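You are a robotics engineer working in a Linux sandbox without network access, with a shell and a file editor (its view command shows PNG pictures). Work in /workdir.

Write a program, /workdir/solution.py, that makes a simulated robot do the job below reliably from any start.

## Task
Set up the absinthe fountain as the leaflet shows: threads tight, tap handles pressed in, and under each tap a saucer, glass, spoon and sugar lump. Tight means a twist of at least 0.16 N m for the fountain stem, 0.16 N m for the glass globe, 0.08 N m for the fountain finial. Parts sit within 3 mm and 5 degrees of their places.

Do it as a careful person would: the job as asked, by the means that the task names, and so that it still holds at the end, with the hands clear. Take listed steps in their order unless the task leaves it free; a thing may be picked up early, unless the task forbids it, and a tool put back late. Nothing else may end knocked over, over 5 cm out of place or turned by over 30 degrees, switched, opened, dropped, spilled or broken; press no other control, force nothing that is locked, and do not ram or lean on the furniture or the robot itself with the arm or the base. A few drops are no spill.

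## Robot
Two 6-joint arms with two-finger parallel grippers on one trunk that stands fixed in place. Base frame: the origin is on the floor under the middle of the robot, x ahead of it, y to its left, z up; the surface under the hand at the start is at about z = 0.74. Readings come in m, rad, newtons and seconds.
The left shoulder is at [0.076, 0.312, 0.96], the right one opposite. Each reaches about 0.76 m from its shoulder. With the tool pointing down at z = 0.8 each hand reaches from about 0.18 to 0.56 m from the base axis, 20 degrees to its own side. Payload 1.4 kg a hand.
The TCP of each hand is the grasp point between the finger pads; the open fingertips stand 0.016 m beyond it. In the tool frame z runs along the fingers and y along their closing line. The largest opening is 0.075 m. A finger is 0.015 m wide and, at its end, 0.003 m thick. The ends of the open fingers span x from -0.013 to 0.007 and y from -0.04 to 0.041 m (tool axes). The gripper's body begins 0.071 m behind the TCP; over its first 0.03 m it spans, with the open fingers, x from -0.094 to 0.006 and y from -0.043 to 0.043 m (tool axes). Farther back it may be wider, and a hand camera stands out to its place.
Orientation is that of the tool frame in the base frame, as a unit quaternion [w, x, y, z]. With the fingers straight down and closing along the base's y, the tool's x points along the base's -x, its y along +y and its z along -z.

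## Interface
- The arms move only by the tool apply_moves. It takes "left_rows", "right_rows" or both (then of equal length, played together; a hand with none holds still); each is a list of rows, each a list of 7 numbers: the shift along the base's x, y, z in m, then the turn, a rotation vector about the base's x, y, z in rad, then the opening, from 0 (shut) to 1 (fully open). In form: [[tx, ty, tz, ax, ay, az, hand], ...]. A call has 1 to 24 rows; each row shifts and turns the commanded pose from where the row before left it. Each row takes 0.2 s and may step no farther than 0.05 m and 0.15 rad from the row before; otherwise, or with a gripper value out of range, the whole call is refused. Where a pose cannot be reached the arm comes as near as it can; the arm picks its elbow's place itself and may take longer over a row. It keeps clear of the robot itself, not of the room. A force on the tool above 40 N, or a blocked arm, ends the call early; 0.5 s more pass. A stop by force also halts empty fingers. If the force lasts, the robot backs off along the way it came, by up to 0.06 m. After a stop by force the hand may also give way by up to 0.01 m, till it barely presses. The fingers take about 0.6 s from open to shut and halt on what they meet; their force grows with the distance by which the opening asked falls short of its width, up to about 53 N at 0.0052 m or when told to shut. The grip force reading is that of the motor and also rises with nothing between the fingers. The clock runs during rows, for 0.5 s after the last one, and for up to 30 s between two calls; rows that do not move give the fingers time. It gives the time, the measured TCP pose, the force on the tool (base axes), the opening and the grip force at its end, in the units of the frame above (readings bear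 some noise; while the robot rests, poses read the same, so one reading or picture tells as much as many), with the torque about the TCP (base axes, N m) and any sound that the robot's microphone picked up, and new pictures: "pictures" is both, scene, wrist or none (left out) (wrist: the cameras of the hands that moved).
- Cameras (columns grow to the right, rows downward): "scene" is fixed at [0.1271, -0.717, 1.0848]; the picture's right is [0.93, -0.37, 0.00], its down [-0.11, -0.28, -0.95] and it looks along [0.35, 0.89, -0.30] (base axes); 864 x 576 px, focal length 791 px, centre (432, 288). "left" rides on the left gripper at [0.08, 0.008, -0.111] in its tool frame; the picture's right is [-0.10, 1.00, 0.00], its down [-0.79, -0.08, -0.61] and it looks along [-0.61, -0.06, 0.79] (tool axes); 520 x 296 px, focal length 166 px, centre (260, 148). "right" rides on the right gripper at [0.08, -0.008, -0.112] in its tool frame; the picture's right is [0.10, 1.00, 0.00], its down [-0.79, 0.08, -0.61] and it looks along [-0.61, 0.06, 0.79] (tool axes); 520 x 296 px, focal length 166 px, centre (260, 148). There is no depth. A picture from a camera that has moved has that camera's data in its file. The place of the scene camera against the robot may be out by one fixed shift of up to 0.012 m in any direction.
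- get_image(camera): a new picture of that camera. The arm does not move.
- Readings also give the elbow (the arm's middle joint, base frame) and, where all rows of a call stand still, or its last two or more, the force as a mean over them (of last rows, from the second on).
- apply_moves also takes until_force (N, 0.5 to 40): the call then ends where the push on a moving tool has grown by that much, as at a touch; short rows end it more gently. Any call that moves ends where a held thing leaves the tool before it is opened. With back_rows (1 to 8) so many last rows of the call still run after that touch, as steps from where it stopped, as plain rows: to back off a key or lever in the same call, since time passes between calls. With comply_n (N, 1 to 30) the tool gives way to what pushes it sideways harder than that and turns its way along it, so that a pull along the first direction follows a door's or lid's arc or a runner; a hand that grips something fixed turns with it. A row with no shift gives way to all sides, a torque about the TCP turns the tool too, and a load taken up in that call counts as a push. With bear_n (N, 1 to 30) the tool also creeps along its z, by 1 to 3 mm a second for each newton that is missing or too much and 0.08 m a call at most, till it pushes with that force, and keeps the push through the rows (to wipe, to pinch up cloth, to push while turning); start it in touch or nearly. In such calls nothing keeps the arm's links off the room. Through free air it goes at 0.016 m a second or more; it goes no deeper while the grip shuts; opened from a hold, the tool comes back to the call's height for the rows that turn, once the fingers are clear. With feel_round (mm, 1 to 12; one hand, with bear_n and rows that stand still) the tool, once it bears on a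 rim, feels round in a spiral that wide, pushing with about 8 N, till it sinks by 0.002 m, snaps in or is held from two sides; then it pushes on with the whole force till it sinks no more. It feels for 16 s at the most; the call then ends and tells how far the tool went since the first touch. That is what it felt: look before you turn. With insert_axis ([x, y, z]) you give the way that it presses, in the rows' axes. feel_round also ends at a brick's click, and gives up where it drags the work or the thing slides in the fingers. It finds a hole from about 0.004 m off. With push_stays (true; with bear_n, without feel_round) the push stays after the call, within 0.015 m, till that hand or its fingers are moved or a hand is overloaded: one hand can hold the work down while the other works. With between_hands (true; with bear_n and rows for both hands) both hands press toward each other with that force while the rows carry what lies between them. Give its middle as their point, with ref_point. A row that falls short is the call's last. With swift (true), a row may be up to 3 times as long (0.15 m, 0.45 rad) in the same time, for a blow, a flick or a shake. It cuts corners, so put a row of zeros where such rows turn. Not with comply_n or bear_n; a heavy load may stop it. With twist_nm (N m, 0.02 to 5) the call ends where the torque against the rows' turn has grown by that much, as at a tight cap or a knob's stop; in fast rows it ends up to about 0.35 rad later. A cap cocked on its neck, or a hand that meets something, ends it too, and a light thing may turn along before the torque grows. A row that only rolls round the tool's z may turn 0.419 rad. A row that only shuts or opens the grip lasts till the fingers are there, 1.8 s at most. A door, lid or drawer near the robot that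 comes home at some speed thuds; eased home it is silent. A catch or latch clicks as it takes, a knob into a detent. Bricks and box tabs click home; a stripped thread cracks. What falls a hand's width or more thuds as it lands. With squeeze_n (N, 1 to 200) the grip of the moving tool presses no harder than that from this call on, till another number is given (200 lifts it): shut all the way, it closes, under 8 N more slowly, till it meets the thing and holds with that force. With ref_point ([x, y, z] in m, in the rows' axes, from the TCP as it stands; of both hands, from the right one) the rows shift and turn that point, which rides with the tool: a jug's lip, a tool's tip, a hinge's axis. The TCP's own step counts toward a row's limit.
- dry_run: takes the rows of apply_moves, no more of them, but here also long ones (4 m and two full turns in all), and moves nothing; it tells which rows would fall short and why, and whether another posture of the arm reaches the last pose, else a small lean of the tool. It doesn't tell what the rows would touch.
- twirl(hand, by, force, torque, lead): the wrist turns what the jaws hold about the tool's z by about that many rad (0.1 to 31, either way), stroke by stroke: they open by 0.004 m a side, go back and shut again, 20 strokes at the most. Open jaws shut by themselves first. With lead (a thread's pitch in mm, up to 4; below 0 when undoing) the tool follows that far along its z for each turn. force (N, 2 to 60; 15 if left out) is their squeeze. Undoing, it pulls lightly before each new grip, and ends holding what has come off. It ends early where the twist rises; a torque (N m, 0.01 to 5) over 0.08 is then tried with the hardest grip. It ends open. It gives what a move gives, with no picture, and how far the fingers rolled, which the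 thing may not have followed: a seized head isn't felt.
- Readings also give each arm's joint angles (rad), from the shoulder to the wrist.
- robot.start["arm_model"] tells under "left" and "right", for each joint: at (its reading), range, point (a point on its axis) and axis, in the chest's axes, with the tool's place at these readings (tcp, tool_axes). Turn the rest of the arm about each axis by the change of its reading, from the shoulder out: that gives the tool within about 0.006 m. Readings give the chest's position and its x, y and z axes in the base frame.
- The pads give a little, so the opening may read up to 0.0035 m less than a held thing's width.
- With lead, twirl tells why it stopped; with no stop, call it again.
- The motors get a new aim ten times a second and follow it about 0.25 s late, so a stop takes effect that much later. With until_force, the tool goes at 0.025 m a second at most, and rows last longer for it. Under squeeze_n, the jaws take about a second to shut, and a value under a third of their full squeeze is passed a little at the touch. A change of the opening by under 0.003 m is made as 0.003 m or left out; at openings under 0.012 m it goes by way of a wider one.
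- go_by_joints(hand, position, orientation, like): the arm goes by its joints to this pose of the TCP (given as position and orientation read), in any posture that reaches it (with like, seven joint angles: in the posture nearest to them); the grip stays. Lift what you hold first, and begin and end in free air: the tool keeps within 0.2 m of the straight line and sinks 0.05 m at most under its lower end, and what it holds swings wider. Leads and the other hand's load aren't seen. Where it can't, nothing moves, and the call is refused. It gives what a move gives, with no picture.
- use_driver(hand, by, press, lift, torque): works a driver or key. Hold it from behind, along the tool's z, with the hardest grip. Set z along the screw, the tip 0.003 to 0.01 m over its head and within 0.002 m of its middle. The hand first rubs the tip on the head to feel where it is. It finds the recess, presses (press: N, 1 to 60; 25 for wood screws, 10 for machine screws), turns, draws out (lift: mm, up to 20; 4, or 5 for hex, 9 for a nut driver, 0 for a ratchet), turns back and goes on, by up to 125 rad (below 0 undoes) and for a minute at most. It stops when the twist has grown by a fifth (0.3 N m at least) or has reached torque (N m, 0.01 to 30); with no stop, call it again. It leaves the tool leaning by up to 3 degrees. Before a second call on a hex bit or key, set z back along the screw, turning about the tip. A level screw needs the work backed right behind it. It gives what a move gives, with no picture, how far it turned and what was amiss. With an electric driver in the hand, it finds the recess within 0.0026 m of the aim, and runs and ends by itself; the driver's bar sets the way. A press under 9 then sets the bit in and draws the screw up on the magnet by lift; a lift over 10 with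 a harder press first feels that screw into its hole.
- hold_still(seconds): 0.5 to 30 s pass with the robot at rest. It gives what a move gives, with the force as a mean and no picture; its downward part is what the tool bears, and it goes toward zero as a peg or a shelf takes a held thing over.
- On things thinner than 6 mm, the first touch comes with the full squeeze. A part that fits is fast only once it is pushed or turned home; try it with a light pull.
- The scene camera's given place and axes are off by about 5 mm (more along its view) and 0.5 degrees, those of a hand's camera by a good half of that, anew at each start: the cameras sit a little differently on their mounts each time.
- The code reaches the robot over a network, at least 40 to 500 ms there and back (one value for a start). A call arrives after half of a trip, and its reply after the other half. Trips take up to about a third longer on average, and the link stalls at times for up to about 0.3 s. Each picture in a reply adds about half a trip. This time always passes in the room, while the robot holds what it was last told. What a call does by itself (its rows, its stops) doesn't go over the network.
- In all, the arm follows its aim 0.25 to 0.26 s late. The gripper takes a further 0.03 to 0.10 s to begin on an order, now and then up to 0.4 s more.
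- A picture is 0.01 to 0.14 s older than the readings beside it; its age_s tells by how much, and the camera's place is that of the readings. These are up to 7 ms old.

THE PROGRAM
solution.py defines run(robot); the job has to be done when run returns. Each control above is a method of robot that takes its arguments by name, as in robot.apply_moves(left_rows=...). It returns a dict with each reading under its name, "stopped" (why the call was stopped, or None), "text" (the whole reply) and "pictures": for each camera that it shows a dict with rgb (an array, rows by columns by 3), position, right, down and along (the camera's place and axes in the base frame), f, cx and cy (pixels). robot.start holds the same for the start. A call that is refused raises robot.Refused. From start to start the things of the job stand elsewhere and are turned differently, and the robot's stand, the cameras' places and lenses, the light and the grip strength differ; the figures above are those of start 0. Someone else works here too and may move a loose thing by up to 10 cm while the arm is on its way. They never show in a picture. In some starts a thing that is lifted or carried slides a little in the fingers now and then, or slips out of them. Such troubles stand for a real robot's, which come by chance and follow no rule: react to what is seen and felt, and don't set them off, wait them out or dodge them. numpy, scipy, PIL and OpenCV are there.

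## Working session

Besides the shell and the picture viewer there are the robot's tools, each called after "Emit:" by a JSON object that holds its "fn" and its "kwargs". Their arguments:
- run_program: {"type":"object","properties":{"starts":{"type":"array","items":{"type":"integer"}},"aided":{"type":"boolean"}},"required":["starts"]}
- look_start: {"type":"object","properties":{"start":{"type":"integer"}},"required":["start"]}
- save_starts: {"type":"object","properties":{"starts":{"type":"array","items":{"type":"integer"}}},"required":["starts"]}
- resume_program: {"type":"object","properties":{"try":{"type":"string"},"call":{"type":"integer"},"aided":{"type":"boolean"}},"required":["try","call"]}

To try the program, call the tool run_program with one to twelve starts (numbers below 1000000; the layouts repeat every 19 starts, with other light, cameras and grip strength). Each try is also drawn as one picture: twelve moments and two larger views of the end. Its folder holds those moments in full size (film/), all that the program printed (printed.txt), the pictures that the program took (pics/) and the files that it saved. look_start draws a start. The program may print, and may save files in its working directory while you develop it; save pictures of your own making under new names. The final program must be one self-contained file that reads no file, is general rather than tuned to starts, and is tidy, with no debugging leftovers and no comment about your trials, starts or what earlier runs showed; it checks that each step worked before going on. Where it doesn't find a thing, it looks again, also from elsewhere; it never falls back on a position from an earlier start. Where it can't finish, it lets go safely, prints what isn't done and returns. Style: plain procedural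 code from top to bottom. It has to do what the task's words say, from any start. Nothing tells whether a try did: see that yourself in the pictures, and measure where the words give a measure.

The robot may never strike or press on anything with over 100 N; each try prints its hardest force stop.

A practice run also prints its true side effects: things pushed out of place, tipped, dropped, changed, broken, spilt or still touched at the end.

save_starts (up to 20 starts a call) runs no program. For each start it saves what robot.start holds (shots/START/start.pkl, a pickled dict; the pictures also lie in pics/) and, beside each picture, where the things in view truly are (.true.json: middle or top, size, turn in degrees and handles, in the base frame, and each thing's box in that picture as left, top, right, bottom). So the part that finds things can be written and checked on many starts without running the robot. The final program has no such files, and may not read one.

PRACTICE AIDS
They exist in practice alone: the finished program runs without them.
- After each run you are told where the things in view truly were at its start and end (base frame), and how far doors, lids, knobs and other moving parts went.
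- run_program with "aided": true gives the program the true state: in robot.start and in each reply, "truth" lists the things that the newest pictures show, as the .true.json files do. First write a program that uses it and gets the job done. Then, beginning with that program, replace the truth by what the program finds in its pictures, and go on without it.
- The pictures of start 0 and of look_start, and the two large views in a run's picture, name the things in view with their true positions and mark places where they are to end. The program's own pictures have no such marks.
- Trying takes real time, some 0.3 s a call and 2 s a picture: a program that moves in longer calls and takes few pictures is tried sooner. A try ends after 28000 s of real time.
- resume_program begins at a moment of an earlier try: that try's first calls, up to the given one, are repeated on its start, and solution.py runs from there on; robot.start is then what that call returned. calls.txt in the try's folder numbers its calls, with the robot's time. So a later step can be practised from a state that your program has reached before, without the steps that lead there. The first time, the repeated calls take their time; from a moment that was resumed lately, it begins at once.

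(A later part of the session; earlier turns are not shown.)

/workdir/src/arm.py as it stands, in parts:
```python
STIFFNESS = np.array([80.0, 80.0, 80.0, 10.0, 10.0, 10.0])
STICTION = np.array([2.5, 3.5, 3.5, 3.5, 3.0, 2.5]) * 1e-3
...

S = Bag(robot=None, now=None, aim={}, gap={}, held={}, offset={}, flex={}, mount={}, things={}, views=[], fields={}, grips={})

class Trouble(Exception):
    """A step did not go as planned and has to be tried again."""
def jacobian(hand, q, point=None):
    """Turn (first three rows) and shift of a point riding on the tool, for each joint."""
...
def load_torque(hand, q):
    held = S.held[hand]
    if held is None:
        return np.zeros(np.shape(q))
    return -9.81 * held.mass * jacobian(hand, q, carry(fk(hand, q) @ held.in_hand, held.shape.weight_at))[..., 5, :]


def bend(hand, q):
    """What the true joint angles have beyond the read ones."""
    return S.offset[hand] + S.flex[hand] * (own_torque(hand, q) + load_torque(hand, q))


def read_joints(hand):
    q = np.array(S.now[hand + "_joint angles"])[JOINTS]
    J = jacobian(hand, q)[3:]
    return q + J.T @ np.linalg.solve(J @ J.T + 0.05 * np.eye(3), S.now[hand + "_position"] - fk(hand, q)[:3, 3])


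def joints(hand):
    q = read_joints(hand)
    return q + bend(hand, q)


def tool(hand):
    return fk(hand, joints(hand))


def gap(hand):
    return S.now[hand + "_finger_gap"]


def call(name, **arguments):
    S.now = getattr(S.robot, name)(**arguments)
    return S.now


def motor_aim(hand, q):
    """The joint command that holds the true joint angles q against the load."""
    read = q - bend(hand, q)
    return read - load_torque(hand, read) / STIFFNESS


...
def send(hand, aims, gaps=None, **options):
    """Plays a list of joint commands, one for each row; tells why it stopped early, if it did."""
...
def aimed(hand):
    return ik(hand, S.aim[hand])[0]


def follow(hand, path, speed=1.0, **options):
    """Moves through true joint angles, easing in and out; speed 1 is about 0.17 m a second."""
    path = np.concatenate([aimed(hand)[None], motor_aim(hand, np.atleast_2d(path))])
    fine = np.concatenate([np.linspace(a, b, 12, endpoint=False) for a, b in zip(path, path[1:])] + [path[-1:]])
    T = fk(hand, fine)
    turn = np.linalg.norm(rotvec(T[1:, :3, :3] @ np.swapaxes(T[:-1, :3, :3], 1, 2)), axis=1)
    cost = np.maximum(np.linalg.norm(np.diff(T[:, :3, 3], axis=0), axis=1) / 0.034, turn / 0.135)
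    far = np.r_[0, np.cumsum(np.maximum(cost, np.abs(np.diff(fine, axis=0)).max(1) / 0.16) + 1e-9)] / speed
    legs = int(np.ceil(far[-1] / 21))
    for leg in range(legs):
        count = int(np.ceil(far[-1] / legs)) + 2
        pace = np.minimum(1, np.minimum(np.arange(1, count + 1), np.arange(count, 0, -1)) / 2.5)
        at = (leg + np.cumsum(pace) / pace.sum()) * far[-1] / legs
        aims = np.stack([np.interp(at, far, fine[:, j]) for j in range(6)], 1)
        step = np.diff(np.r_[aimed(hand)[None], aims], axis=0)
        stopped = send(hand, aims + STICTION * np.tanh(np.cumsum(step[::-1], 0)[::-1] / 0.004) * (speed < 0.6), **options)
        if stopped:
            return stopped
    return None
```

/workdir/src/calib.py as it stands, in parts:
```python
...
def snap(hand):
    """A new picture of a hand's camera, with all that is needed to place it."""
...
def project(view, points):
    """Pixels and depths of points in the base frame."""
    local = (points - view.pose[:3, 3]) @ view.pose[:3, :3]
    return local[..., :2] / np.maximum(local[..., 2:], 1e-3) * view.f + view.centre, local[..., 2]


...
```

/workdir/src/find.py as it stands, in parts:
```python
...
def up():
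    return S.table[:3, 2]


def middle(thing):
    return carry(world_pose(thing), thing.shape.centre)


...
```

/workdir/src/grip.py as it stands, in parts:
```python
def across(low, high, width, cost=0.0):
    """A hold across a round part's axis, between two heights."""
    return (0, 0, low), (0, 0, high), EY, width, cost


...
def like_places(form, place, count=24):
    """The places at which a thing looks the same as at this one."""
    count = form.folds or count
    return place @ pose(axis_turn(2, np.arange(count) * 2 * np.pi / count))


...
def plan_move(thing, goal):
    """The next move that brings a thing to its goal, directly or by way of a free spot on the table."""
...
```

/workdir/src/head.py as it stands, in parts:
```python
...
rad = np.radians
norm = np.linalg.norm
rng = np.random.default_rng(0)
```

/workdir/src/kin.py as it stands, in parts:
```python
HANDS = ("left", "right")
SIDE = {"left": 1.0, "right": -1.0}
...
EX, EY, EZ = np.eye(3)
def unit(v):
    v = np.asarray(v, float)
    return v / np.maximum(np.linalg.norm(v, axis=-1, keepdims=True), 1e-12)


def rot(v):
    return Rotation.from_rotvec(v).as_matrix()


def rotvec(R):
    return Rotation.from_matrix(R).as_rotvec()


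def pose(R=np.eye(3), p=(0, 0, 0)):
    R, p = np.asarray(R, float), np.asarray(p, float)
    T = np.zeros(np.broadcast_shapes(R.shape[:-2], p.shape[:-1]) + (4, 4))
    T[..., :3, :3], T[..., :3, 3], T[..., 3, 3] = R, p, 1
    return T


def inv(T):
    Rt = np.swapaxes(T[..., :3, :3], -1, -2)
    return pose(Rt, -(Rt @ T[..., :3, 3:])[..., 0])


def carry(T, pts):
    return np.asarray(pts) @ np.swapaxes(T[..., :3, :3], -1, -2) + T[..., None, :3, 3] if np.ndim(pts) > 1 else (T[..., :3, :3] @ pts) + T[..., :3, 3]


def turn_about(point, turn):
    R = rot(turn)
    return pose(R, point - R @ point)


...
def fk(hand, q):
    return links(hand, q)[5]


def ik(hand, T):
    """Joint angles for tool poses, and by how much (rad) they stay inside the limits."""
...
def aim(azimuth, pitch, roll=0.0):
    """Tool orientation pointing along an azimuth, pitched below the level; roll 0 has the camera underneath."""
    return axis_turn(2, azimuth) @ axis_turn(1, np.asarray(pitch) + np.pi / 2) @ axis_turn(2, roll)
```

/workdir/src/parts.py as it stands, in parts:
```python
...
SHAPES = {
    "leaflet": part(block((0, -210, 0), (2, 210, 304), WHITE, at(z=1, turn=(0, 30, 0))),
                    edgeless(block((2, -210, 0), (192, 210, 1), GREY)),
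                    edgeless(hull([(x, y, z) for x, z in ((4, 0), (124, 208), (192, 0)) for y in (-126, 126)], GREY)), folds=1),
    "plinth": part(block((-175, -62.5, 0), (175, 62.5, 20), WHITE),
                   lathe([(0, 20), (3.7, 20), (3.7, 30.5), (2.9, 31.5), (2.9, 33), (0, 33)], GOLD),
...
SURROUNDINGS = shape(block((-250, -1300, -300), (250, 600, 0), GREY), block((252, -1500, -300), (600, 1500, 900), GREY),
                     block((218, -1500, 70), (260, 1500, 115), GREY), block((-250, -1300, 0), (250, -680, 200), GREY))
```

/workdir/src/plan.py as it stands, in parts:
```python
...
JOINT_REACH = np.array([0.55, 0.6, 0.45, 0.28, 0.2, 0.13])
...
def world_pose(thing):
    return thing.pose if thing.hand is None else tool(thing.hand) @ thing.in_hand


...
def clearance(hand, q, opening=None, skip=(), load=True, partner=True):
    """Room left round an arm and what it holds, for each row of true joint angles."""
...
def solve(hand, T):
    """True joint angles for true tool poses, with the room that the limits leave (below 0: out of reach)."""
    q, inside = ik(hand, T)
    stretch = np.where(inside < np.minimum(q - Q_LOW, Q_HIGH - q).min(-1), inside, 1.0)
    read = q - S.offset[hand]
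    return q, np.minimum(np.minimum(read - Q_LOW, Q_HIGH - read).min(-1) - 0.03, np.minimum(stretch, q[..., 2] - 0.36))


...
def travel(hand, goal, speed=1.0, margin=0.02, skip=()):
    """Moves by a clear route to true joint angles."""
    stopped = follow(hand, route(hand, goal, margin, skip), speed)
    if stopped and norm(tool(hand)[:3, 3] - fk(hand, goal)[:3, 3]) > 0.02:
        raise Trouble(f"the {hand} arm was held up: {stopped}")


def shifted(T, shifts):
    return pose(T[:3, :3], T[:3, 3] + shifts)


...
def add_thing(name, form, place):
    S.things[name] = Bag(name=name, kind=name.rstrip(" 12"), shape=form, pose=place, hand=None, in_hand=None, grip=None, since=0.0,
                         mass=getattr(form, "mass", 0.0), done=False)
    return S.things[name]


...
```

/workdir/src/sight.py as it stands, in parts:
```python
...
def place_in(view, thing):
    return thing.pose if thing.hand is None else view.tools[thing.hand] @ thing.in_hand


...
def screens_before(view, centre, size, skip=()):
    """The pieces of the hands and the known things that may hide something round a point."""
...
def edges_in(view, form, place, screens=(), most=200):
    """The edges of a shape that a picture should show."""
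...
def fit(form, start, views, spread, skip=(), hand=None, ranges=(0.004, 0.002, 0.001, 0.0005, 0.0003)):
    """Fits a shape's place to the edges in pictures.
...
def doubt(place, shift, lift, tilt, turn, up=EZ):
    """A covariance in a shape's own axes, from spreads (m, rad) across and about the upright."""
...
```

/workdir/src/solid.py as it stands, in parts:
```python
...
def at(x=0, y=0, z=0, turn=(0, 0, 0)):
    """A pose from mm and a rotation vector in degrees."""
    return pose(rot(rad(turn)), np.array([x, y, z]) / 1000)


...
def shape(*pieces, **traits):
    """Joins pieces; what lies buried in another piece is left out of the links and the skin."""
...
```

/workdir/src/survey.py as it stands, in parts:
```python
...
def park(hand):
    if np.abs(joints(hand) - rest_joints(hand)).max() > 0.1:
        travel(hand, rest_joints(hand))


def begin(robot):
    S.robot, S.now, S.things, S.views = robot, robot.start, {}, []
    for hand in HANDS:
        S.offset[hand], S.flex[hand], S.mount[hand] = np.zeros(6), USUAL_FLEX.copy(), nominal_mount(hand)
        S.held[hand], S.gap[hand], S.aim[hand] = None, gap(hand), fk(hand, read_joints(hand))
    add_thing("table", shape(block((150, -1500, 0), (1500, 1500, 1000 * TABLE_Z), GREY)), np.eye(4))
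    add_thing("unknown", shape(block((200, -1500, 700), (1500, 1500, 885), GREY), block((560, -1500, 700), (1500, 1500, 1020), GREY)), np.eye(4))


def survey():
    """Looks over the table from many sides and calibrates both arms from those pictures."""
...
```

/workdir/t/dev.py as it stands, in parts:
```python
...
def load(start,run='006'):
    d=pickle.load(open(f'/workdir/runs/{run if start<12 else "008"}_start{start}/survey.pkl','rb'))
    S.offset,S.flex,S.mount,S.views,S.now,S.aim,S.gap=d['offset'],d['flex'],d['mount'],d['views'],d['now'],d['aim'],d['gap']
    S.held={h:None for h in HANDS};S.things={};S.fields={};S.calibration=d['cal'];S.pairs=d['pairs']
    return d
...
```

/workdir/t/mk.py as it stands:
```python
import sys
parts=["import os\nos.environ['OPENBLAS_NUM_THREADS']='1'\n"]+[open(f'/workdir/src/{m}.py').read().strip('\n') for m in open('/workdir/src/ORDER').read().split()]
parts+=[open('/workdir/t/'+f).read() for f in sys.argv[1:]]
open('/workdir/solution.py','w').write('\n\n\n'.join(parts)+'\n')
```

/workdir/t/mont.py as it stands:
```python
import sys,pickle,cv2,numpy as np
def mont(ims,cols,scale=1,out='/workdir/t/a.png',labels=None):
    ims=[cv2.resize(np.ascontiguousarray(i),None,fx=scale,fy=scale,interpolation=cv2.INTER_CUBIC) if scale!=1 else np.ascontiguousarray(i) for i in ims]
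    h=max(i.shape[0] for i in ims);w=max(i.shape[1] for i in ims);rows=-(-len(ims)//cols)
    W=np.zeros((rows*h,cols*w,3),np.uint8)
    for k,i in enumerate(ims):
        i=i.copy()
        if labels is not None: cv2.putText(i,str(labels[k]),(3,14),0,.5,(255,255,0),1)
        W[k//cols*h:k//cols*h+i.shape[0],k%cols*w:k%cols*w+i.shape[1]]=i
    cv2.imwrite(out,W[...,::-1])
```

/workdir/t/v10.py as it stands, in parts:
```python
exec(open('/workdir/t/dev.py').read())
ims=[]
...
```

```bash
cd /workdir; cat t/ex3.py; head -c 2500 runs/004_start0/printed.txt; ls runs/00[345]*
```

```text
import os,time,pickle
LOG=[]
def tp(r,h): return pose(Rotation.from_quat(r[h+'_orientation'],scalar_first=True).as_matrix(),r[h+'_position'])
def run(robot):
    np.set_printoptions(precision=1,suppress=True,linewidth=200)
    cmd={h:tp(robot.start,h) for h in HANDS}
    def show(tag,r,h):
        M=tp(r,h);T=cmd[h]
        print(tag,r['clock'],(M[:3,3]-T[:3,3])*1000,1000*rotvec(M[:3,:3]@T[:3,:3].T),'q',((np.array(r[h+'_joint angles'])[JOINTS]-ik(h,T)[0])*1000).round().astype(int),'F',r[h+'_force'],r.get(h+'_mean force',''),r['stopped'] or '')
    def go(h,T,tag='',g=0.,n=1,still=2,**k):
        q0,_=ik(h,cmd[h]);q1,m=ik(h,T)
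        while True:
            Ts=fk(h,q0+np.linspace(0,1,n+1)[:,None]*(q1-q0))
            d=np.diff(Ts[:,:3,3],axis=0);a=rotvec(Ts[1:,:3,:3]@np.swapaxes(Ts[:-1,:3,:3],1,2))
            if np.linalg.norm(d,axis=1).max()<.04 and np.linalg.norm(a,axis=1).max()<.14: break
            n+=1
        rows=np.c_[d,a,np.full(n,g)].tolist()+[[0]*6+[g]]*still
        for i in range(0,len(rows),24):
            r=robot.apply_moves(**{h+'_rows':rows[i:i+24]},pictures='none',**k)
        cmd[h]=T
        if tag: show(tag,r,h)
        return r
    h='left';D=np.radians
    T0=pose(aim(.2,D(50)),(.42,.36,.95))
    go(h,T0,'arrive');show('hold',robot.hold_still(seconds=2),h)
    for ax in (0,1,2):
        for s in [1]*6+[-1]*6:
            go(h,pose(p=np.eye(3)[ax]*s*.001)@cmd[h],f'step{ax}{s:+d}',still=0)
    for n in (2,10,20):
        for k in range(3):
            go(h,pose(p=(.02*k-.02,0,.04))@T0)
            go(h,pose(p=(0,0,.02))@T0)
            go(h,T0,f'down n{n}',n=n)
    for k in range(3):
        go(h,pose(aim(k*.3-.3,D(70)),(.35,.3,1.0)))
        r=go(h,T0,'far')
        for i in range(4):
            M=tp(r,h);r=go(h,pose(T0[:3,:3]@M[:3,:3].T@cmd[h][:3,:3],cmd[h][:3,3]+T0[:3,3]-M[:3,3]),still=0)
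            M=tp(r,h);print('   corr',(M[:3,3]-T0[:3,3])*1000,1000*rotvec(M[:3,:3]@T0[:3,:3].T))
    T1=pose(aim(0,D(85)),(.43,.19,.81))
    go(h,pose(p=(0,0,.1))@T1);go(h,T1,'over')
    for k in range(14):
        r=go(h,pose(p=(0,0,-.004))@cmd[h],'press z=%.4f'%(cmd[h][2,3]-.004))
    go(h,T1,'over')
    for f in (2,4,8):
        r=go(h,pose(p=(0,0,-.06))@T1,'until',n=15,until_force=f);print(r[h+'_position']);show('hold',robot.hold_still(seconds=1),h)
        if f==2: print(r['text'])
        cmd[h]=tp(r,h);go(h,T1,'back')
    r=go(h,pose(p=(0,0,-.02))@T1)
    r=robot.apply_moves(left_rows=[[0]*7]*15,bear_n=6,pictures='none');print(r['text'])
    r=robot.apply_moves(left_rows=[[0]*7]*3,pictures='none');show('after',r,h)
    r=robot.apply_moves(left_rows=[[0,0,.02,0,0,0,0]]*3,pictures='none');print(r[h+'_position'])
runs/003_start0:
calls.txt
film
film.png
log.pkl
pics
printed.txt
solution.py

runs/004_start3:
calls.txt
film
film.png
log.pkl
pics
printed.txt
sfm.pkl
solution.py

runs/004_start6:
calls.txt
film
film.png
log.pkl
pics
printed.txt
sfm.pkl
solution.py

runs/004_start7:
calls.txt
film
film.png
log.pkl
pics
printed.txt
sfm.pkl
solution.py

runs/005_start6:
calls.txt
film
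film.png
pics
printed.txt
solution.pyhead: cannot open 'runs/004_start0/printed.txt' for reading: No such file or directory
```

```bash
cd /workdir; python3 - <<'E'
import re
a=open('src/arm.py').read()
a=a.replace("S = Bag(robot=None, now=None, aim={}, gap={},","S = Bag(robot=None, now=None, aim={}, gap={}, sag={},")
a=a.replace('''def motor_aim(hand, q):
    """The joint command that holds the true joint angles q against the load."""
    read = q - bend(hand, q)
    return read - load_torque(hand, read) / STIFFNESS
''','''def motor_aim(hand, q, wrench=np.zeros(6)):
    """The joint command that holds the true joint angles q against the load, and exerts a twist and a push."""
    read = q - bend(hand, q)
    return read + S.sag[hand] + (wrench @ jacobian(hand, q) - load_torque(hand, read)) / STIFFNESS
''')
a=a.replace('def follow(hand, path, speed=1.0, **options):','def follow(hand, path, speed=1.0, wrench=np.zeros(6), **options):')
a=a.replace('motor_aim(hand, np.atleast_2d(path))])','motor_aim(hand, np.atleast_2d(path), wrench)])')
a+='''

def settle(hand, goal, tolerance=0.0003, tries=4):
    """Brings the arm precisely to true joint angles, against the friction of its joints."""
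    for _ in range(tries):
        miss = goal - joints(hand)
        wanted = np.abs(miss) * JOINT_REACH > tolerance
        if not wanted.any():
            break
        send(hand, [np.where(wanted, motor_aim(hand, goal) + STICTION * np.sign(miss), aimed(hand))] * 2)
        S.sag[hand] = S.sag[hand] + 0.7 * wanted * np.clip(goal - joints(hand), -0.02, 0.02)
'''
open('src/arm.py','w').write(a)
s=open('src/survey.py').read()
s=s.replace("S.held[hand], S.gap[hand], S.aim[hand] = None,","S.held[hand], S.sag[hand], S.gap[hand], S.aim[hand] = None, np.zeros(6),")
open('src/survey.py','w').write(s)
d=open('t/dev.py').read()
d=d.replace("S.held={h:None for h in HANDS};S.things={}","S.held={h:None for h in HANDS};S.sag={h:np.zeros(6) for h in HANDS};S.things={}")
open('t/dev.py','w').write(d)
E
cat > t/h.py <<'E'
import pickle,time,traceback
np.set_printoptions(precision=1,suppress=True,linewidth=220)
START=int(os.getcwd().split('start')[-1].split('_')[0]) if 'start' in os.getcwd() else 0
LOGF=open('log.txt','a');CALLS=[];COUNT=[0]
def log(*a): print('%6.0f'%S.now['clock'],*a,file=LOGF,flush=True)
class Counted:
    def __init__(s,r): s.r=r;s.start=r.start;s.Refused=r.Refused
    def __getattr__(s,n):
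        def f(**k):
            out=getattr(s.r,n)(**k);COUNT[0]+=1
            CALLS.append((COUNT[0],n,k,{a:b for a,b in out.items() if a not in('pictures','arm_model')},{h:S.aim[h].copy() for h in HANDS}))
            extra=[l for l in out['text'].split('\n') if l and not l.startswith(('left_','right_','clock','chest'))]
            if extra and n!='get_image': log('   #%d'%COUNT[0],n,' | '.join(extra)[:260])
            return out
        return f
def restore(robot,point=None):
    begin(Counted(robot))
    if point:
        d=pickle.load(open(point,'rb'));things=d.pop('things');held=d.pop('held');COUNT[0]=d.pop('count');S.__dict__.update(d);S.things={}
        for n,t in things.items(): add_thing(n,SURROUNDINGS if n=='room' else SHAPES[n.rstrip(' 12')],t['pose']).__dict__.update(t)
        S.held={h:S.things.get(n) for h,n in held.items()};return
    d=pickle.load(open(f'/workdir/runs/{"006" if START<12 else "008"}_start{START}/survey.pkl','rb'))
    S.offset,S.flex,S.mount=d['offset'],d['flex'],d['mount'];S.things={}
    S.table,P=pickle.load(open(f'/workdir/t/found{START}.pkl','rb'))
    for n,p in P.items(): add_thing(n,SHAPES[n.rstrip(' 12')],p)
    add_thing('room',SURROUNDINGS,S.table)
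    pl=S.things['plinth']
    if pl.pose[1,0]>0: pl.pose=pl.pose@at(turn=(0,0,180))
def checkpoint(name):
    d={k:v for k,v in S.__dict__.items() if k not in('robot','now','views','fields','grips','things','held','pairs')}
    d['things']={n:{k:v for k,v in t.__dict__.items() if k!='shape'} for n,t in S.things.items()};d['held']={h:t and t.name for h,t in S.held.items()};d['count']=COUNT[0]
    pickle.dump(d,open(f'cp_{name}.pkl','wb'));log('checkpoint',name,'call',COUNT[0],'cpu %.0f'%time.process_time())
SHOTS=[]
def shot(v,items,X,r,label='',skip=()):
    z=unit(X-v.pose[:3,3]);x=unit(np.cross(z,EZ));T=pose(np.stack([x,np.cross(z,x),z],1),X);xs=np.linspace(-r,r,320);ys=xs[30:290];eye=v.pose[:3,3]
    u=np.float32(project(v,carry(T,np.stack([*np.meshgrid(xs,ys),np.zeros((len(ys),len(xs)))],-1)))[0]);im=cv2.remap(v.rgb,u[...,0],u[...,1],cv2.INTER_CUBIC)
    for form,place in items:
        e=edges_in(v,form,place,screens_before(v,carry(place,form.centre),form.size,skip),most=300);d=e.points-eye;L=carry(inv(T),eye+d*(((X-eye)@z)/(d@z))[:,None])
        for a,b,_ in L: cv2.circle(im,(int((a-xs[0])/(xs[1]-xs[0])*16),int((b-ys[0])/(xs[1]-xs[0])*16)),11,(0,255,0),-1,cv2.LINE_AA,4)
    os.makedirs('ov',exist_ok=True);cv2.putText(im,'%d %s'%(len(SHOTS),label),(3,14),0,.45,(255,255,0),1);cv2.imwrite('ov/%03d.jpg'%len(SHOTS),im[...,::-1]);SHOTS.append(label)
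def dpose(A,B):
    return 'd%s r%s'%((B[:3,3]-A[:3,3])*1000,np.degrees(rotvec(B[:3,:3]@A[:3,:3].T)))
def felt(hand):
    q=read_joints(hand);tau=(aimed(hand)-q-S.sag[hand])*STIFFNESS+load_torque(hand,q)
    w=np.linalg.solve(jacobian(hand,q).T,tau)
    return 'F%s M%s | lagF%s M%s gap %.1f grip %.0f'%(S.now.get(hand+'_mean force',S.now[hand+'_force']),S.now[hand+'_moment'],w[3:],(w[:3]*100).round().astype(int),gap(hand)*1000,S.now[hand+'_grip_force'])
def run(robot):
    try: main(robot)
    except Exception: log(traceback.format_exc());print(traceback.format_exc()[-600:])
    pickle.dump(CALLS,open('calls.pkl','wb'))
    if S.views: pickle.dump(S.views[-40:],open('views.pkl','wb'))
E
cat > t/ov.py <<'E'
import sys,glob,cv2
sys.path.insert(0,'/workdir/t');from mont import mont
fs=sorted(glob.glob('/workdir/runs/%s/ov/*.jpg'%sys.argv[1]))
if len(sys.argv)>2: fs=[fs[i] for i in eval(sys.argv[2]) if i<len(fs)]
mont([cv2.imread(f)[...,::-1] for f in fs],int(sys.argv[3]) if len(sys.argv)>3 else 4)
E
cat > t/e10.py <<'E'
def jf(hand,T):
    q,reach=solve(hand,T)
    if np.min(reach)<-.02: raise Trouble('out of reach')
    return q
def refit(thing,views,shift=.003):
    r=fit(thing.shape,thing.pose,views,doubt(thing.pose,shift,.001,.01,.1,up()),[thing.name],ranges=(shift,.002,.001,.0005,.0003))
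    log('refit',thing.name,dpose(thing.pose,r.place),'sup %.2f'%r.support,r.counts);thing.pose=r.place
    shot(views[-1],[(thing.shape,r.place)],middle(thing),thing.shape.size*1.2+.005,thing.name,[thing.name]);return r
def inhand(thing,views,turn=.08,shift=.002):
    R=thing.in_hand[:3,:3];c=carry(inv(thing.in_hand),np.zeros(3))
    A=np.zeros((6,6));A[:3,:3]=R.T;A[3:,3:]=R.T;A[3:,:3]=np.cross(c,R).T
    r=fit(thing.shape,thing.in_hand,views,A@np.diag(np.square([.03,turn,.03,shift,.001,shift]))@A.T,[thing.name],hand=thing.hand)
    log('inhand',thing.name,dpose(thing.in_hand,r.place),'sup %.2f'%r.support,r.counts,'sd',1000*np.sqrt(np.diag(r.spread)));thing.in_hand=r.place
    for v in views: shot(v,[(thing.shape,place_in(v,thing))],middle(thing),thing.shape.size*1.2+.005,'held '+thing.name,[thing.name])
    return r
def shut(hand,opening,squeeze=None):
    send(hand,[aimed(hand)]*3,opening,**({'squeeze_n':squeeze} if squeeze else {}));log('  grip',felt(hand))
def pick(thing,m,squeeze):
    hand=m.hand;like=inv(thing.pose)@m.start.place@m.frame;S.gap[hand]=m.opening
    travel(hand,jf(hand,shifted(thing.pose@like,m.start.empty[-1])));send(hand,[aimed(hand)]);v=snap(hand);refit(thing,[v])
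    T=thing.pose@like;follow(hand,jf(hand,shifted(T,np.r_[m.start.empty[::-1],[[0,0,0]]])),.3);log('  arrive',dpose(T,tool(hand)))
    settle(hand,jf(hand,T));log('  settled',dpose(T,tool(hand)),S.sag[hand]*1000)
    refit(thing,[v,snap(hand)],.002);T=thing.pose@like;settle(hand,jf(hand,T));log('  settled',dpose(T,tool(hand)),S.sag[hand]*1000)
    shut(hand,0,squeeze);log('  expected width %.1f'%(m.width*1000),dpose(T,tool(hand)))
    thing.in_hand=inv(tool(hand))@thing.pose;thing.in_hand[1,3]-=carry(thing.in_hand,m.contact)[1];thing.hand=hand;S.held[hand]=thing
    follow(hand,jf(hand,shifted(T,m.start.loaded)),.3);send(hand,[aimed(hand)]*2);log('  lifted',dpose(shifted(T,m.start.loaded[-1]),tool(hand)),felt(hand))
    inhand(thing,[snap(hand)])
def nearest_like(thing,goal):
    P=like_places(thing.shape,goal,360);return P[(P[:,:3,:3]*world_pose(thing)[:3,:3]).sum((1,2)).argmax()]
def weigh(thing):
    hand=thing.hand;T=tool(hand);out=[]
    for dz in (.03,0):
        follow(hand,jf(hand,shifted(T,dz*EZ)),.3);send(hand,[aimed(hand)]*3);q=read_joints(hand);out.append((aimed(hand)-q)*STIFFNESS);log('  weigh',felt(hand))
    per=-load_torque(hand,q)/thing.mass;log('  mass by joint (g)',1000*np.mean(out,0)/per,'arm',100*per)
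def helper(hand,X,dist,wish,n=6000):
    base=np.arctan2(X[1]-.3*SIDE[hand],X[0]-.06)
    R=aim(base+rng.uniform(-1.3,1.6,n),rng.uniform(-.4,1.9,n),rng.normal(size=n)*.5)
    ray=unit(np.c_[rng.uniform(-.9,.9,n),rng.uniform(-.5,.0,n),np.ones(n)]);d=dist*rng.uniform(1,3,n)
    T=pose(R,X-np.einsum('nij,nj->ni',R,carry(S.mount[hand],ray*d[:,None])))
    q,room=solve(hand,T);way=unit(carry(T,S.mount[hand][:3,3])-X)
    cost=np.log(d*ray[:,2])+1.5*np.arccos(way@unit(wish))+.5*np.hypot(ray[:,0],ray[:,1])
    I=np.nonzero(room>0)[0];I=I[np.argsort(cost[I])][:900]
    for some in np.array_split(I,12):
        ok=clearance(hand,q[some],0.075)>.025
        if ok.any(): return q[some[ok][0]]
STUD=shape(SHAPES['plinth'].pieces[1])
E
cat > t/x10.py <<'E'
def main(robot):
    restore(robot);park('right');stem,pl=S.things['stem'],S.things['plinth'];h='left'
    HOLDS['stem']=[across(120,150,20)]
    G=pl.pose@at(z=20);places=like_places(stem.shape,G)
    m=plan_move(stem,Bag(places=places,entry=.03,skip=('plinth',),hands=['left'],final=True));log('plan',m.contact*1000,m.goal.final,np.degrees(np.arcsin(-(m.end.place@m.frame)[2,2])))
    pick(stem,m,40);log(list(S.robot.get_image(camera='left').keys()))
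    place=turn_about(G[:3,3],up()*rad(35))@m.end.place
    travel(h,jf(h,shifted(place@inv(stem.in_hand),.03*up())),.7,.015);weigh(stem)
    checkpoint('over')
    travel('right',helper('right',carry(pl.pose,np.array([0,0,.035])),.1,(-.2,-1,.3)));send('right',[aimed('right')]*2)
    for k in range(2):
        G=nearest_like(stem,pl.pose@at(z=20));T=shifted(G@inv(stem.in_hand),.02*up());follow(h,jf(h,T),.3);settle(h,jf(h,T));log('  settled',dpose(T,tool(h)),S.sag[h]*1000)
        a,b=snap(h),snap('right');keep=stem.in_hand.copy();inhand(stem,[a]);stem.in_hand=keep;inhand(stem,[a,b])
        for views in ([a],[b],[a,b]):
            r=fit(STUD,pl.pose,views,doubt(pl.pose,.002,.001,.002,.01,up()),['plinth'],ranges=(.002,.001,.0005,.0003));log('stud',dpose(pl.pose,r.place),r.support,r.counts)
        pl.pose=r.place
        for v in (a,b): shot(v,[(STUD,pl.pose),(stem.shape,place_in(v,stem))],carry(pl.pose,np.array([0,0,.035])),.035,'stud',['plinth','stem'])
    G=nearest_like(stem,pl.pose@at(z=20));T0=G@inv(stem.in_hand);T=shifted(T0,.016*up());follow(h,jf(h,T),.3);settle(h,jf(h,T));checkpoint('aligned')
    rel=lambda:dpose(G,world_pose(stem))
    for z in (13,10,7,4,1):
        follow(h,jf(h,shifted(T0,z/1000*up())),.2);log('down',z,rel(),felt(h))
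    z=(world_pose(stem)[:3,3]-G[:3,3])@up();T=shifted(T0,z*up())
    follow(h,jf(h,T),.2,np.r_[0,0,0,-5*up()]);log('push',rel(),felt(h))
    b=snap('right');shot(b,[(STUD,pl.pose),(stem.shape,place_in(b,stem))],carry(pl.pose,np.array([0,0,.035])),.035,'stud',['plinth','stem'])
    park('right');checkpoint('pushed')
    for a in range(10,100,10):
        z=(world_pose(stem)[:3,3]-G[:3,3])@up();T=turn_about(G[:3,3],-up()*rad(a))@shifted(T0,z*up());q=jf(h,T)
        if clearance(h,q,skip=['plinth'])[0]<.005: break
        follow(h,q,.5,np.r_[0,0,0,-5*up()]);log('turn',a,rel(),felt(h))
    follow(h,jf(h,T),.2);checkpoint('turned');follow(h,jf(h,T),.2,np.r_[0,0,0,5*up()]);log('pull',rel(),felt(h))
E
python3 t/mk.py h.py e10.py x10.py
```

```text
(no output)
```

Emit:
{"fn": "run_program", "kwargs": {"starts": [5]}}

```text
start 5: the program ran to its end; ended at 27 s after 19 calls; force stops 0; side effects: af stem is still touched; picture: runs/009_start5/film.png
truly, at the start (base frame, m): marble plinth middle [0.481, 0.224, 0.756], turned -90.0 degrees; tap bar middle [0.351, 0.246, 0.777], turned -85.0 degrees; rubber washer middle [0.35, 0.442, 0.757], turned -110.0 degrees; ice guard middle [0.468, -0.293, 0.796], turned 174.0 degrees; fountain lid middle [0.493, -0.024, 0.758], turned -107.0 degrees; bistro saucer middle [0.417, 0.741, 0.75], turned -84.0 degrees; absinthe glass middle [0.665, 0.591, 0.802], turned 6.0 degrees; absinthe spoon middle [0.526, 0.564, 0.753], turned 178.0 degrees; sugar lump middle [0.474, -0.186, 0.752], turned -92.0 degrees; bistro saucer middle [0.547, 0.713, 0.75], turned -97.0 degrees; absinthe glass middle [0.67, 0.727, 0.802], turned 0.0 degrees; absinthe spoon middle [0.523, 0.484, 0.753], turned 178.0 degrees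; sugar lump middle [0.482, -0.219, 0.752], turned -62.0 degrees; fountain stem middle [0.718, 0.498, 0.86], turned -155.0 degrees; glass globe middle [0.679, -0.152, 0.797], turned 169.0 degrees; fountain finial middle [0.545, -0.116, 0.751], turned -4.0 degrees
truly, at the end (base frame, m): marble plinth middle [0.481, 0.224, 0.756], turned -90.0 degrees; tap bar middle [0.351, 0.246, 0.777], turned -85.0 degrees; rubber washer middle [0.35, 0.442, 0.757], turned -110.0 degrees; ice guard middle [0.468, -0.293, 0.796], turned 174.0 degrees; fountain lid middle [0.493, -0.024, 0.758], turned -107.0 degrees; bistro saucer middle [0.417, 0.741, 0.75], turned -84.0 degrees; absinthe glass middle [0.665, 0.591, 0.802], turned 6.0 degrees; absinthe spoon middle [0.526, 0.564, 0.753], turned 178.0 degrees; sugar lump middle [0.474, -0.186, 0.752], turned -92.0 degrees; bistro saucer middle [0.547, 0.713, 0.75], turned -97.0 degrees; absinthe glass middle [0.67, 0.727, 0.802], turned 0.0 degrees; absinthe spoon middle [0.523, 0.484, 0.753], turned 178.0 degrees; sugar lump middle [0.482, -0.219, 0.752], turned -62.0 degrees; fountain stem middle [0.712, 0.496, 0.871], turned -155.0 degrees; glass globe middle [0.679, -0.152, 0.797], turned 169.0 degrees; fountain finial middle [0.545, -0.116, 0.751], turned -4.0 degrees
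Traceback (most recent call last):
  File "solution.py", line 1522, in run
    try: main(robot)
         ~~~~^^^^^^^
  File "solution.py", line 1585, in main
    travel(h,jf(h,shifted(place@inv(stem.in_hand),.03*up())),.7,.015);weigh(stem)
             ~~^^^^^^^^^^^^^^^^^^^^^^^^^^^^^^^^^^^^^^^^^^^^^
  File "solution.py", line 1531, in jf
    if np.min(reach)<-.02: raise Trouble('out of reach')
                           ^^^^^^^^^^^^^^^^^^^^^^^^^^^^^
<run_path>.Trouble: out of reach
```

```bash
cd /workdir; cat runs/009_start5/log.txt | head -40; python3 t/ov.py 009_start5
```

```text
     0    #1 apply_moves right joints allow a turn about the tool's z of: [2.269, -2.094]
     3 plan [  0.    0.  140.4] True 17.941498923402484
     3    #2 apply_moves left joints allow a turn about the tool's z of: [1.92, -2.094]
     8    #3 apply_moves left joints allow a turn about the tool's z of: [1.92, -2.094]
     9 refit stem d[0.1 0.5 0.3] r[ 0.3  0.  -0. ] sup 0.45 [162]
     9    #5 apply_moves left joints allow a turn about the tool's z of: [1.92, -2.094]
    11   arrive d[1.5 0.5 1.6] r[ 0.1  0.  -0. ]
    11    #6 apply_moves left joints allow a turn about the tool's z of: [1.92, -2.094]
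    12    #7 apply_moves left joints allow a turn about the tool's z of: [1.92, -2.094]
    14    #8 apply_moves left joints allow a turn about the tool's z of: [1.92, -2.094]
    15    #9 apply_moves left joints allow a turn about the tool's z of: [1.92, -2.094]
    16   settled d[-1.  -0.3 -1.5] r[0.2 0.2 0.3] [-2.1 -3.1  1.6 -2.9 -2.3  0. ]
    16 refit stem d[1.4 1.  0.8] r[0.1 0.1 0. ] sup 0.43 [165 144]
    16    #11 apply_moves left joints allow a turn about the tool's z of: [1.92, -2.094]
    17    #12 apply_moves left joints allow a turn about the tool's z of: [1.92, -2.094]
    18    #13 apply_moves left joints allow a turn about the tool's z of: [1.92, -2.094]
    20    #14 apply_moves left joints allow a turn about the tool's z of: [1.92, -2.094]
    21   settled d[-0.  -0.1 -0.1] r[0.1 0.  0.2] [-2.3  0.7  4.3 -5.8 -1.3  0. ]
    21    #15 apply_moves left joints allow a turn about the tool's z of: [1.92, -2.094]
    23   grip F[-0.04, 0.01, 0.4] M[0.01, 0.04, 0.06] | lagF[ 3.2  0.5 -0.3] M[-7 32  9] gap 21.5 grip 36
    23   expected width 21.3 d[0.  0.4 0.3] r[ 0.1 -0.1  0.3]
    23    #16 apply_moves left joints allow a turn about the tool's z of: [1.92, -2.094]
    26    #17 apply_moves left joints allow a turn about the tool's z of: [1.92, -2.094]
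    27   lifted d[ -5.3  -0.4 -19.9] r[-0.7  2.3  0.2] F[0.51, 0.16, -4.97] M[0.0, 0.0, 0.01] | lagF[1.1 0.2 4. ] M[-26  84   0] gap 21.5 grip 36
    27 inhand stem d[-2.   0.4  4.8] r[-0.1 -1.8 -0.1] sup 0.49 [118] sd [ 8.6 34.  29.6  3.9  1.   1.3]
    27 ['stopped', 'text', 'taken', 'pictures']
    27 Traceback (most recent call last):
  File "solution.py", line 1522, in run
    try: main(robot)
         ~~~~^^^^^^^
  File "solution.py", line 1585, in main
    travel(h,jf(h,shifted(place@inv(stem.in_hand),.03*up())),.7,.015);weigh(stem)
             ~~^^^^^^^^^^^^^^^^^^^^^^^^^^^^^^^^^^^^^^^^^^^^^
  File "solution.py", line 1531, in jf
    if np.min(reach)<-.02: raise Trouble('out of reach')
                           ^^^^^^^^^^^^^^^^^^^^^^^^^^^^^
<run_path>.Trouble: out of reach
```

View /workdir/t/a.png

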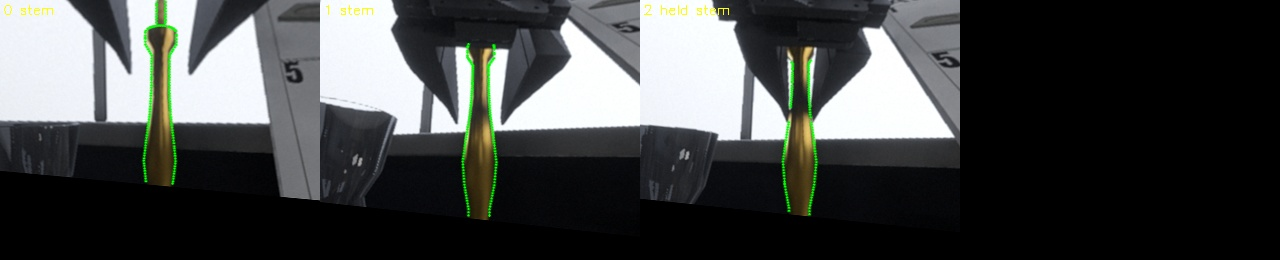

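```bash
cd /workdir; cat > t/an6.py <<'E'
exec(open('/workdir/t/dev.py').read())
C=pickle.load(open(f'/workdir/runs/{sys.argv[1]}/calls.pkl','rb'));h=sys.argv[2];lo,hi=int(sys.argv[3]),int(sys.argv[4])
np.set_printoptions(precision=1)
prev=None;pa=None
for n,name,k,out,aims in C:
    if name=='get_image' and lo<=n<=hi: print(n,out['taken'])
    if h+'_rows' not in k: continue
    S.now=out;q=read_joints(h);T=aims[h].copy()
    for r in k[h+'_rows']: T=pose(rot(r[3:6])@T[:3,:3],T[:3,3]+r[:3])
    a=ik(h,T)[0]
    if prev is not None and lo<=n<=hi: print(n,len(k[h+'_rows']),'dcmd',(a-pa)*1000,'dread',(q-prev)*1000,'lag',(a-q)*1000)
    prev,pa=q,a
E
python3 t/an6.py 009_start5 left 3 17
```

```text
3 1 dcmd [-0.  0. -0. -0. -0. -0.] dread [-0.2 -0.8  0.   0.  -2.  -2. ] lag [ 1.2 -2.9  8.9 -4.5 -0.6  2.5]
4 
5 8 dcmd [   3.8  221.3 -261.1   40.2    4.9   -2.9] dread [   5.2  217.7 -261.8   43.1    4.9   -2. ] lag [-0.1  0.6  9.5 -7.4 -0.6  1.6]
6 2 dcmd [-0.  -7.   7.  -6.1  0.   0. ] dread [-1.  -1.9  4.2 -6.9 -0.3  0.1] lag [ 0.8 -4.5 12.4 -6.6 -0.4  1.6]
7 2 dcmd [ 2.4 -0.7  6.2 -2.3  0.  -0. ] dread [ 3.4  1.5  9.6 -2.2  2.1 -0. ] lag [-0.2 -6.7  8.9 -6.7 -2.5  1.6]
8 2 dcmd [-6.9 -1.7 -7.5  0.  -3.1 -0. ] dread [-4.3 -0.6 -1.9  0.  -6.9 -0. ] lag [-2.8 -7.9  3.3 -6.7  1.3  1.6]
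9 2 dcmd [ 6.1 -1.3  7.8 -0.   9.1 -0. ] dread [ 3.5 -2.8  8.1 -5.4 12.1 -0. ] lag [-0.2 -6.4  3.  -1.3 -1.8  1.6]
10 
11 2 dcmd [ -6.1  12.5 -25.8  16.   -9.8   0. ] dread [ -2.1   2.3 -26.9  19.6  -1.4   0.1] lag [ -4.1   3.8   4.1  -4.8 -10.1   1.5]
12 2 dcmd [ -0.    2.4  11.2 -10.9  -3.3  -0. ] dread [ -2.5   2.3   5.1  -5.4 -10.9  -0. ] lag [ -1.7   3.9  10.2 -10.2  -2.5   1.6]
13 2 dcmd [ 5.3  0.8  0.6  0.  10.3  0. ] dread [ 2.   0.2  2.9 -2.   0.  -0. ] lag [ 1.7  4.5  7.9 -8.2  7.8  1.6]
14 2 dcmd [ 0.7  0.7 -8.4  7.   4.3  0. ] dread [ 2.6  1.  -1.1  0.4 12.3 -1.1] lag [-0.3  4.2  0.5 -1.7 -0.2  2.6]
15 3 dcmd [ 0.  0.  0. -0.  0. -0.] dread [-0.8 -0.1 -0.6 -0.3 -0.3  1.1] lag [ 0.5  4.4  1.1 -1.4  0.1  1.6]
16 10 dcmd [ -3.3 -92.3 -41.3  14.6  -6.7  -3. ] dread [ -1.7 -42.1 -14.   93.   -3.1  -1. ] lag [ -1.1 -45.9 -26.3 -79.9  -3.6  -0.4]
17 2 dcmd [-0. -0.  0. -0. -0. -0.] dread [-0.   0.3  0.1  0.  -0.   0. ] lag [ -1.1 -46.3 -26.4 -79.9  -3.6  -0.4]
```

```bash
cd /workdir; sed -i "s/if l and not l.startswith(('left_','right_','clock','chest'))/if l and not l.startswith(('left_','right_','clock','chest','left joints allow','right joints allow'))/" t/h.py
cat > t/x11.py <<'E'
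def main(robot):
    restore(robot);park('right');h='left';TIP=np.array([.03,0,.04])
    def err(goal): return (carry(tool(h),TIP)-carry(fk(h,goal),TIP))*1000
    def A(goal,st):
        settle(h,goal,tries=1)
    def B(goal,st):
        d=np.array([7,-9,-9,-14,14,10])*1e-3
        if 'c' not in st: st['c']=motor_aim(h,goal)-.3*d
        else: st['c']=st['c']+goal-joints(h)
        send(h,[st['c']+d*1.3]*2+[st['c']+.4*d,st['c'],st['c']])
    def C(goal,st):
        q=joints(h);J=jacobian(h,q,carry(tool(h),TIP))[3:,:3];dq=np.linalg.solve(J,-err(goal)/1000);last=st.get('d',st['came'][:3])
        go=np.abs(dq)>.0005;new=np.where(go,np.sign(dq),last);st['d']=new
        send(h,[aimed(h)+np.r_[go*dq+(new-last)*np.array([1.5,3.5,3])*1e-3,0,0,0]]*3)
    def D(goal,st):
        send(h,[aimed(h)+goal-joints(h)]*3)
    def E(goal,st):
        d=np.array([7,-9,-9,-14,14,10])*1e-3
        if 'c' not in st: st['c']=motor_aim(h,goal)
        else: st['c']=st['c']+goal-joints(h)
        send(h,[st['c']+k*d for k in (1.6,-1.3,1,-.8,.6,-.45,.3,-.15,0)])
    def F(goal,st):
        q=joints(h);J=jacobian(h,q,carry(tool(h),TIP))[3:,:3];dq=np.linalg.solve(J,-err(goal)/1000)
        send(h,[aimed(h)+np.r_[dq,0,0,0]]*3)
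    out={}
    for k in range(7):
        T=pose(aim(rng.uniform(-.7,.7),rad(rng.uniform(10,70)),rng.normal()*.2),(rng.uniform(.36,.47),rng.uniform(.15,.4),rng.uniform(.92,1.1)))
        goal,r=solve(h,T)
        if r<.05: continue
        for f in (A,B,C,D,E,F):
            S.sag[h]=np.zeros(6);far=solve(h,shifted(T,.025*EZ+rng.normal(size=3)*.006))[0];follow(h,far);follow(h,goal,.3);st={'came':np.sign(goal-far)};es=[norm(err(goal))]
            for i in range(4): f(goal,st);es.append(norm(err(goal)))
            call('hold_still',seconds=1.5);es.append(norm(err(goal)))
            out.setdefault(f.__name__,[]).append(es)
    for n,v in out.items(): log(n,'mean',np.mean(v,0),'max',np.max(v,0))
E
python3 t/mk.py h.py e10.py x11.py
```

```text
(no output)
```

Emit:
{"fn": "run_program", "kwargs": {"starts": [3,5]}}

```text
start 3: the program ran to its end; ended at 510 s after 295 calls; force stops 0; side effects: none; picture: runs/010_start3/film.png
truly, at the start (base frame, m): marble plinth middle [0.444, 0.275, 0.756], turned -93.0 degrees; tap bar middle [0.307, 0.257, 0.777], turned -102.0 degrees; rubber washer middle [0.306, 0.457, 0.757], turned -79.0 degrees; ice guard middle [0.455, -0.071, 0.796], turned 166.0 degrees; fountain lid middle [0.538, -0.276, 0.758], turned -125.0 degrees; bistro saucer middle [0.341, 0.729, 0.75], turned 118.0 degrees; absinthe glass middle [0.629, 0.566, 0.802], turned 93.0 degrees; absinthe spoon middle [0.494, 0.593, 0.753], turned 169.0 degrees; sugar lump middle [0.374, -0.245, 0.752], turned -130.0 degrees; bistro saucer middle [0.49, 0.728, 0.75], turned -174.0 degrees; absinthe glass middle [0.608, 0.681, 0.802], turned 0.0 degrees; absinthe spoon middle [0.479, 0.514, 0.753], turned 169.0 degrees; sugar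 lump middle [0.359, -0.276, 0.752], turned -100.0 degrees; fountain stem middle [0.685, 0.487, 0.86], turned -84.0 degrees; glass globe middle [0.624, -0.062, 0.81], turned -96.0 degrees; fountain finial middle [0.304, 0.069, 0.751], turned 120.0 degrees
truly, at the end (base frame, m): marble plinth middle [0.444, 0.275, 0.756], turned -93.0 degrees; tap bar middle [0.307, 0.257, 0.777], turned -102.0 degrees; rubber washer middle [0.306, 0.457, 0.757], turned -79.0 degrees; ice guard middle [0.455, -0.071, 0.796], turned 166.0 degrees; fountain lid middle [0.538, -0.276, 0.758], turned -125.0 degrees; bistro saucer middle [0.341, 0.729, 0.75], turned 118.0 degrees; absinthe glass middle [0.629, 0.566, 0.802], turned 93.0 degrees; absinthe spoon middle [0.494, 0.593, 0.753], turned 169.0 degrees; sugar lump middle [0.374, -0.245, 0.752], turned -130.0 degrees; bistro saucer middle [0.49, 0.728, 0.75], turned -174.0 degrees; absinthe glass middle [0.608, 0.681, 0.802], turned 0.0 degrees; absinthe spoon middle [0.479, 0.514, 0.753], turned 169.0 degrees; sugar lump middle [0.359, -0.276, 0.752], turned -100.0 degrees; fountain stem middle [0.685, 0.487, 0.86], turned -84.0 degrees; glass globe middle [0.624, -0.062, 0.81], turned -96.0 degrees; fountain finial middle [0.304, 0.069, 0.751], turned 120.0 degrees

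start 5: the program ran to its end; ended at 498 s after 295 calls; force stops 0; side effects: none; picture: runs/010_start5/film.png
truly, at the start (base frame, m): marble plinth middle [0.481, 0.224, 0.756], turned -90.0 degrees; tap bar middle [0.351, 0.246, 0.777], turned -85.0 degrees; rubber washer middle [0.35, 0.442, 0.757], turned -110.0 degrees; ice guard middle [0.468, -0.293, 0.796], turned 174.0 degrees; fountain lid middle [0.493, -0.024, 0.758], turned -107.0 degrees; bistro saucer middle [0.417, 0.741, 0.75], turned -84.0 degrees; absinthe glass middle [0.665, 0.591, 0.802], turned 6.0 degrees; absinthe spoon middle [0.526, 0.564, 0.753], turned 178.0 degrees; sugar lump middle [0.474, -0.186, 0.752], turned -92.0 degrees; bistro saucer middle [0.547, 0.713, 0.75], turned -97.0 degrees; absinthe glass middle [0.67, 0.727, 0.802], turned 0.0 degrees; absinthe spoon middle [0.523, 0.484, 0.753], turned 178.0 degrees; sugar lump middle [0.482, -0.219, 0.752], turned -62.0 degrees; fountain stem middle [0.718, 0.498, 0.86], turned -155.0 degrees; glass globe middle [0.679, -0.152, 0.797], turned 169.0 degrees; fountain finial middle [0.545, -0.116, 0.751], turned -4.0 degrees
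truly, at the end (base frame, m): marble plinth middle [0.481, 0.224, 0.756], turned -90.0 degrees; tap bar middle [0.351, 0.246, 0.777], turned -85.0 degrees; rubber washer middle [0.35, 0.442, 0.757], turned -110.0 degrees; ice guard middle [0.468, -0.293, 0.796], turned 174.0 degrees; fountain lid middle [0.493, -0.024, 0.758], turned -107.0 degrees; bistro saucer middle [0.417, 0.741, 0.75], turned -84.0 degrees; absinthe glass middle [0.665, 0.591, 0.802], turned 6.0 degrees; absinthe spoon middle [0.526, 0.564, 0.753], turned 178.0 degrees; sugar lump middle [0.474, -0.186, 0.752], turned -92.0 degrees; bistro saucer middle [0.547, 0.713, 0.75], turned -97.0 degrees; absinthe glass middle [0.67, 0.727, 0.802], turned 0.0 degrees; absinthe spoon middle [0.523, 0.484, 0.753], turned 178.0 degrees; sugar lump middle [0.482, -0.219, 0.752], turned -62.0 degrees; fountain stem middle [0.718, 0.498, 0.86], turned -155.0 degrees; glass globe middle [0.679, -0.152, 0.797], turned 169.0 degrees; fountain finial middle [0.545, -0.116, 0.751], turned -4.0 degrees
```

```bash
cd /workdir; cat runs/010*/log.txt | cut -c1-200 | tail -30
```

```text
   510 A mean [1.8 1.2 1.2 1.4 1.1 1.1] max [2.4 2.  1.6 3.3 1.5 1.5]
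   510 B mean [1.8 2.4 1.7 2.  1.3 1.3] max [2.7 2.9 3.7 3.8 2.7 2.6]
   510 C mean [1.7 1.1 1.7 2.  1.5 1.5] max [3.1 1.8 4.8 3.2 2.2 2.2]
   510 D mean [1.9 1.8 1.5 0.9 0.7 0.7] max [2.8 4.2 2.7 1.3 1.3 1.3]
   510 E mean [1.6 1.8 1.6 1.7 1.8 1.9] max [2.4 2.4 2.7 2.5 2.6 2.7]
   510 F mean [2.2 1.6 1.3 0.9 1.  1. ] max [3.  3.2 1.9 1.6 2.1 2. ]
   498 A mean [1.7 1.3 1.2 1.4 1.1 1.2] max [3.1 2.3 2.7 2.5 2.  2. ]
   498 B mean [1.6 1.8 1.2 1.3 1.5 1.5] max [2.  2.5 2.1 2.4 2.7 2.7]
   498 C mean [1.4 0.6 0.6 0.7 0.8 0.9] max [2.1 1.2 1.  2.  1.6 1.7]
   498 D mean [1.5 1.3 1.3 1.2 0.9 0.9] max [2.8 3.2 2.3 2.  1.6 1.7]
   498 E mean [1.7 1.4 1.2 1.2 1.2 1.1] max [2.1 2.3 1.6 2.1 2.1 2.1]
   498 F mean [1.6 0.9 0.9 1.  1.1 1. ] max [2.9 1.8 1.9 1.9 2.3 2.3]
```

```bash
cd /workdir; cat > t/an7.py <<'E'
exec(open('/workdir/t/dev.py').read())
ims=[]
for run in ('010_start3','010_start5'):
    C=pickle.load(open(f'/workdir/runs/{run}/calls.pkl','rb'));h='left';prev=None;D=[]
    for n,name,k,out,aims in C:
        if name=='get_image': continue
        S.now=out;q=read_joints(h)
        if h+'_rows' not in k: prev=q;continue
        T=aims[h].copy()
        for r in k[h+'_rows']: T=pose(rot(r[3:6])@T[:3,:3],T[:3,3]+r[:3])
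        a=ik(h,T)[0]
        if prev is not None and len(k[h+'_rows'])<=3: D.append(np.r_[a-prev,a-q,a-pa]*1000)
        prev,pa=q,a
    D=np.array(D)
    for j in range(6):
        im=np.full((300,300,3),255,np.uint8)
        for g in range(-15,16,5): cv2.line(im,(150+g*9,0),(150+g*9,300),(200,200,200) if g else (0,0,0));cv2.line(im,(0,150+g*9),(300,150+g*9),(200,200,200) if g else (0,0,0))
        for x,y,d in D[:,[j,6+j,12+j]]: cv2.circle(im,(int(150+9*x),int(150-9*y)),2,(255,0,0) if d>.2 else (0,0,255) if d<-.2 else (0,160,0),-1)
        ims.append(im)
mont(ims,6)
E
python3 t/an7.py
```

```text
(no output)
```

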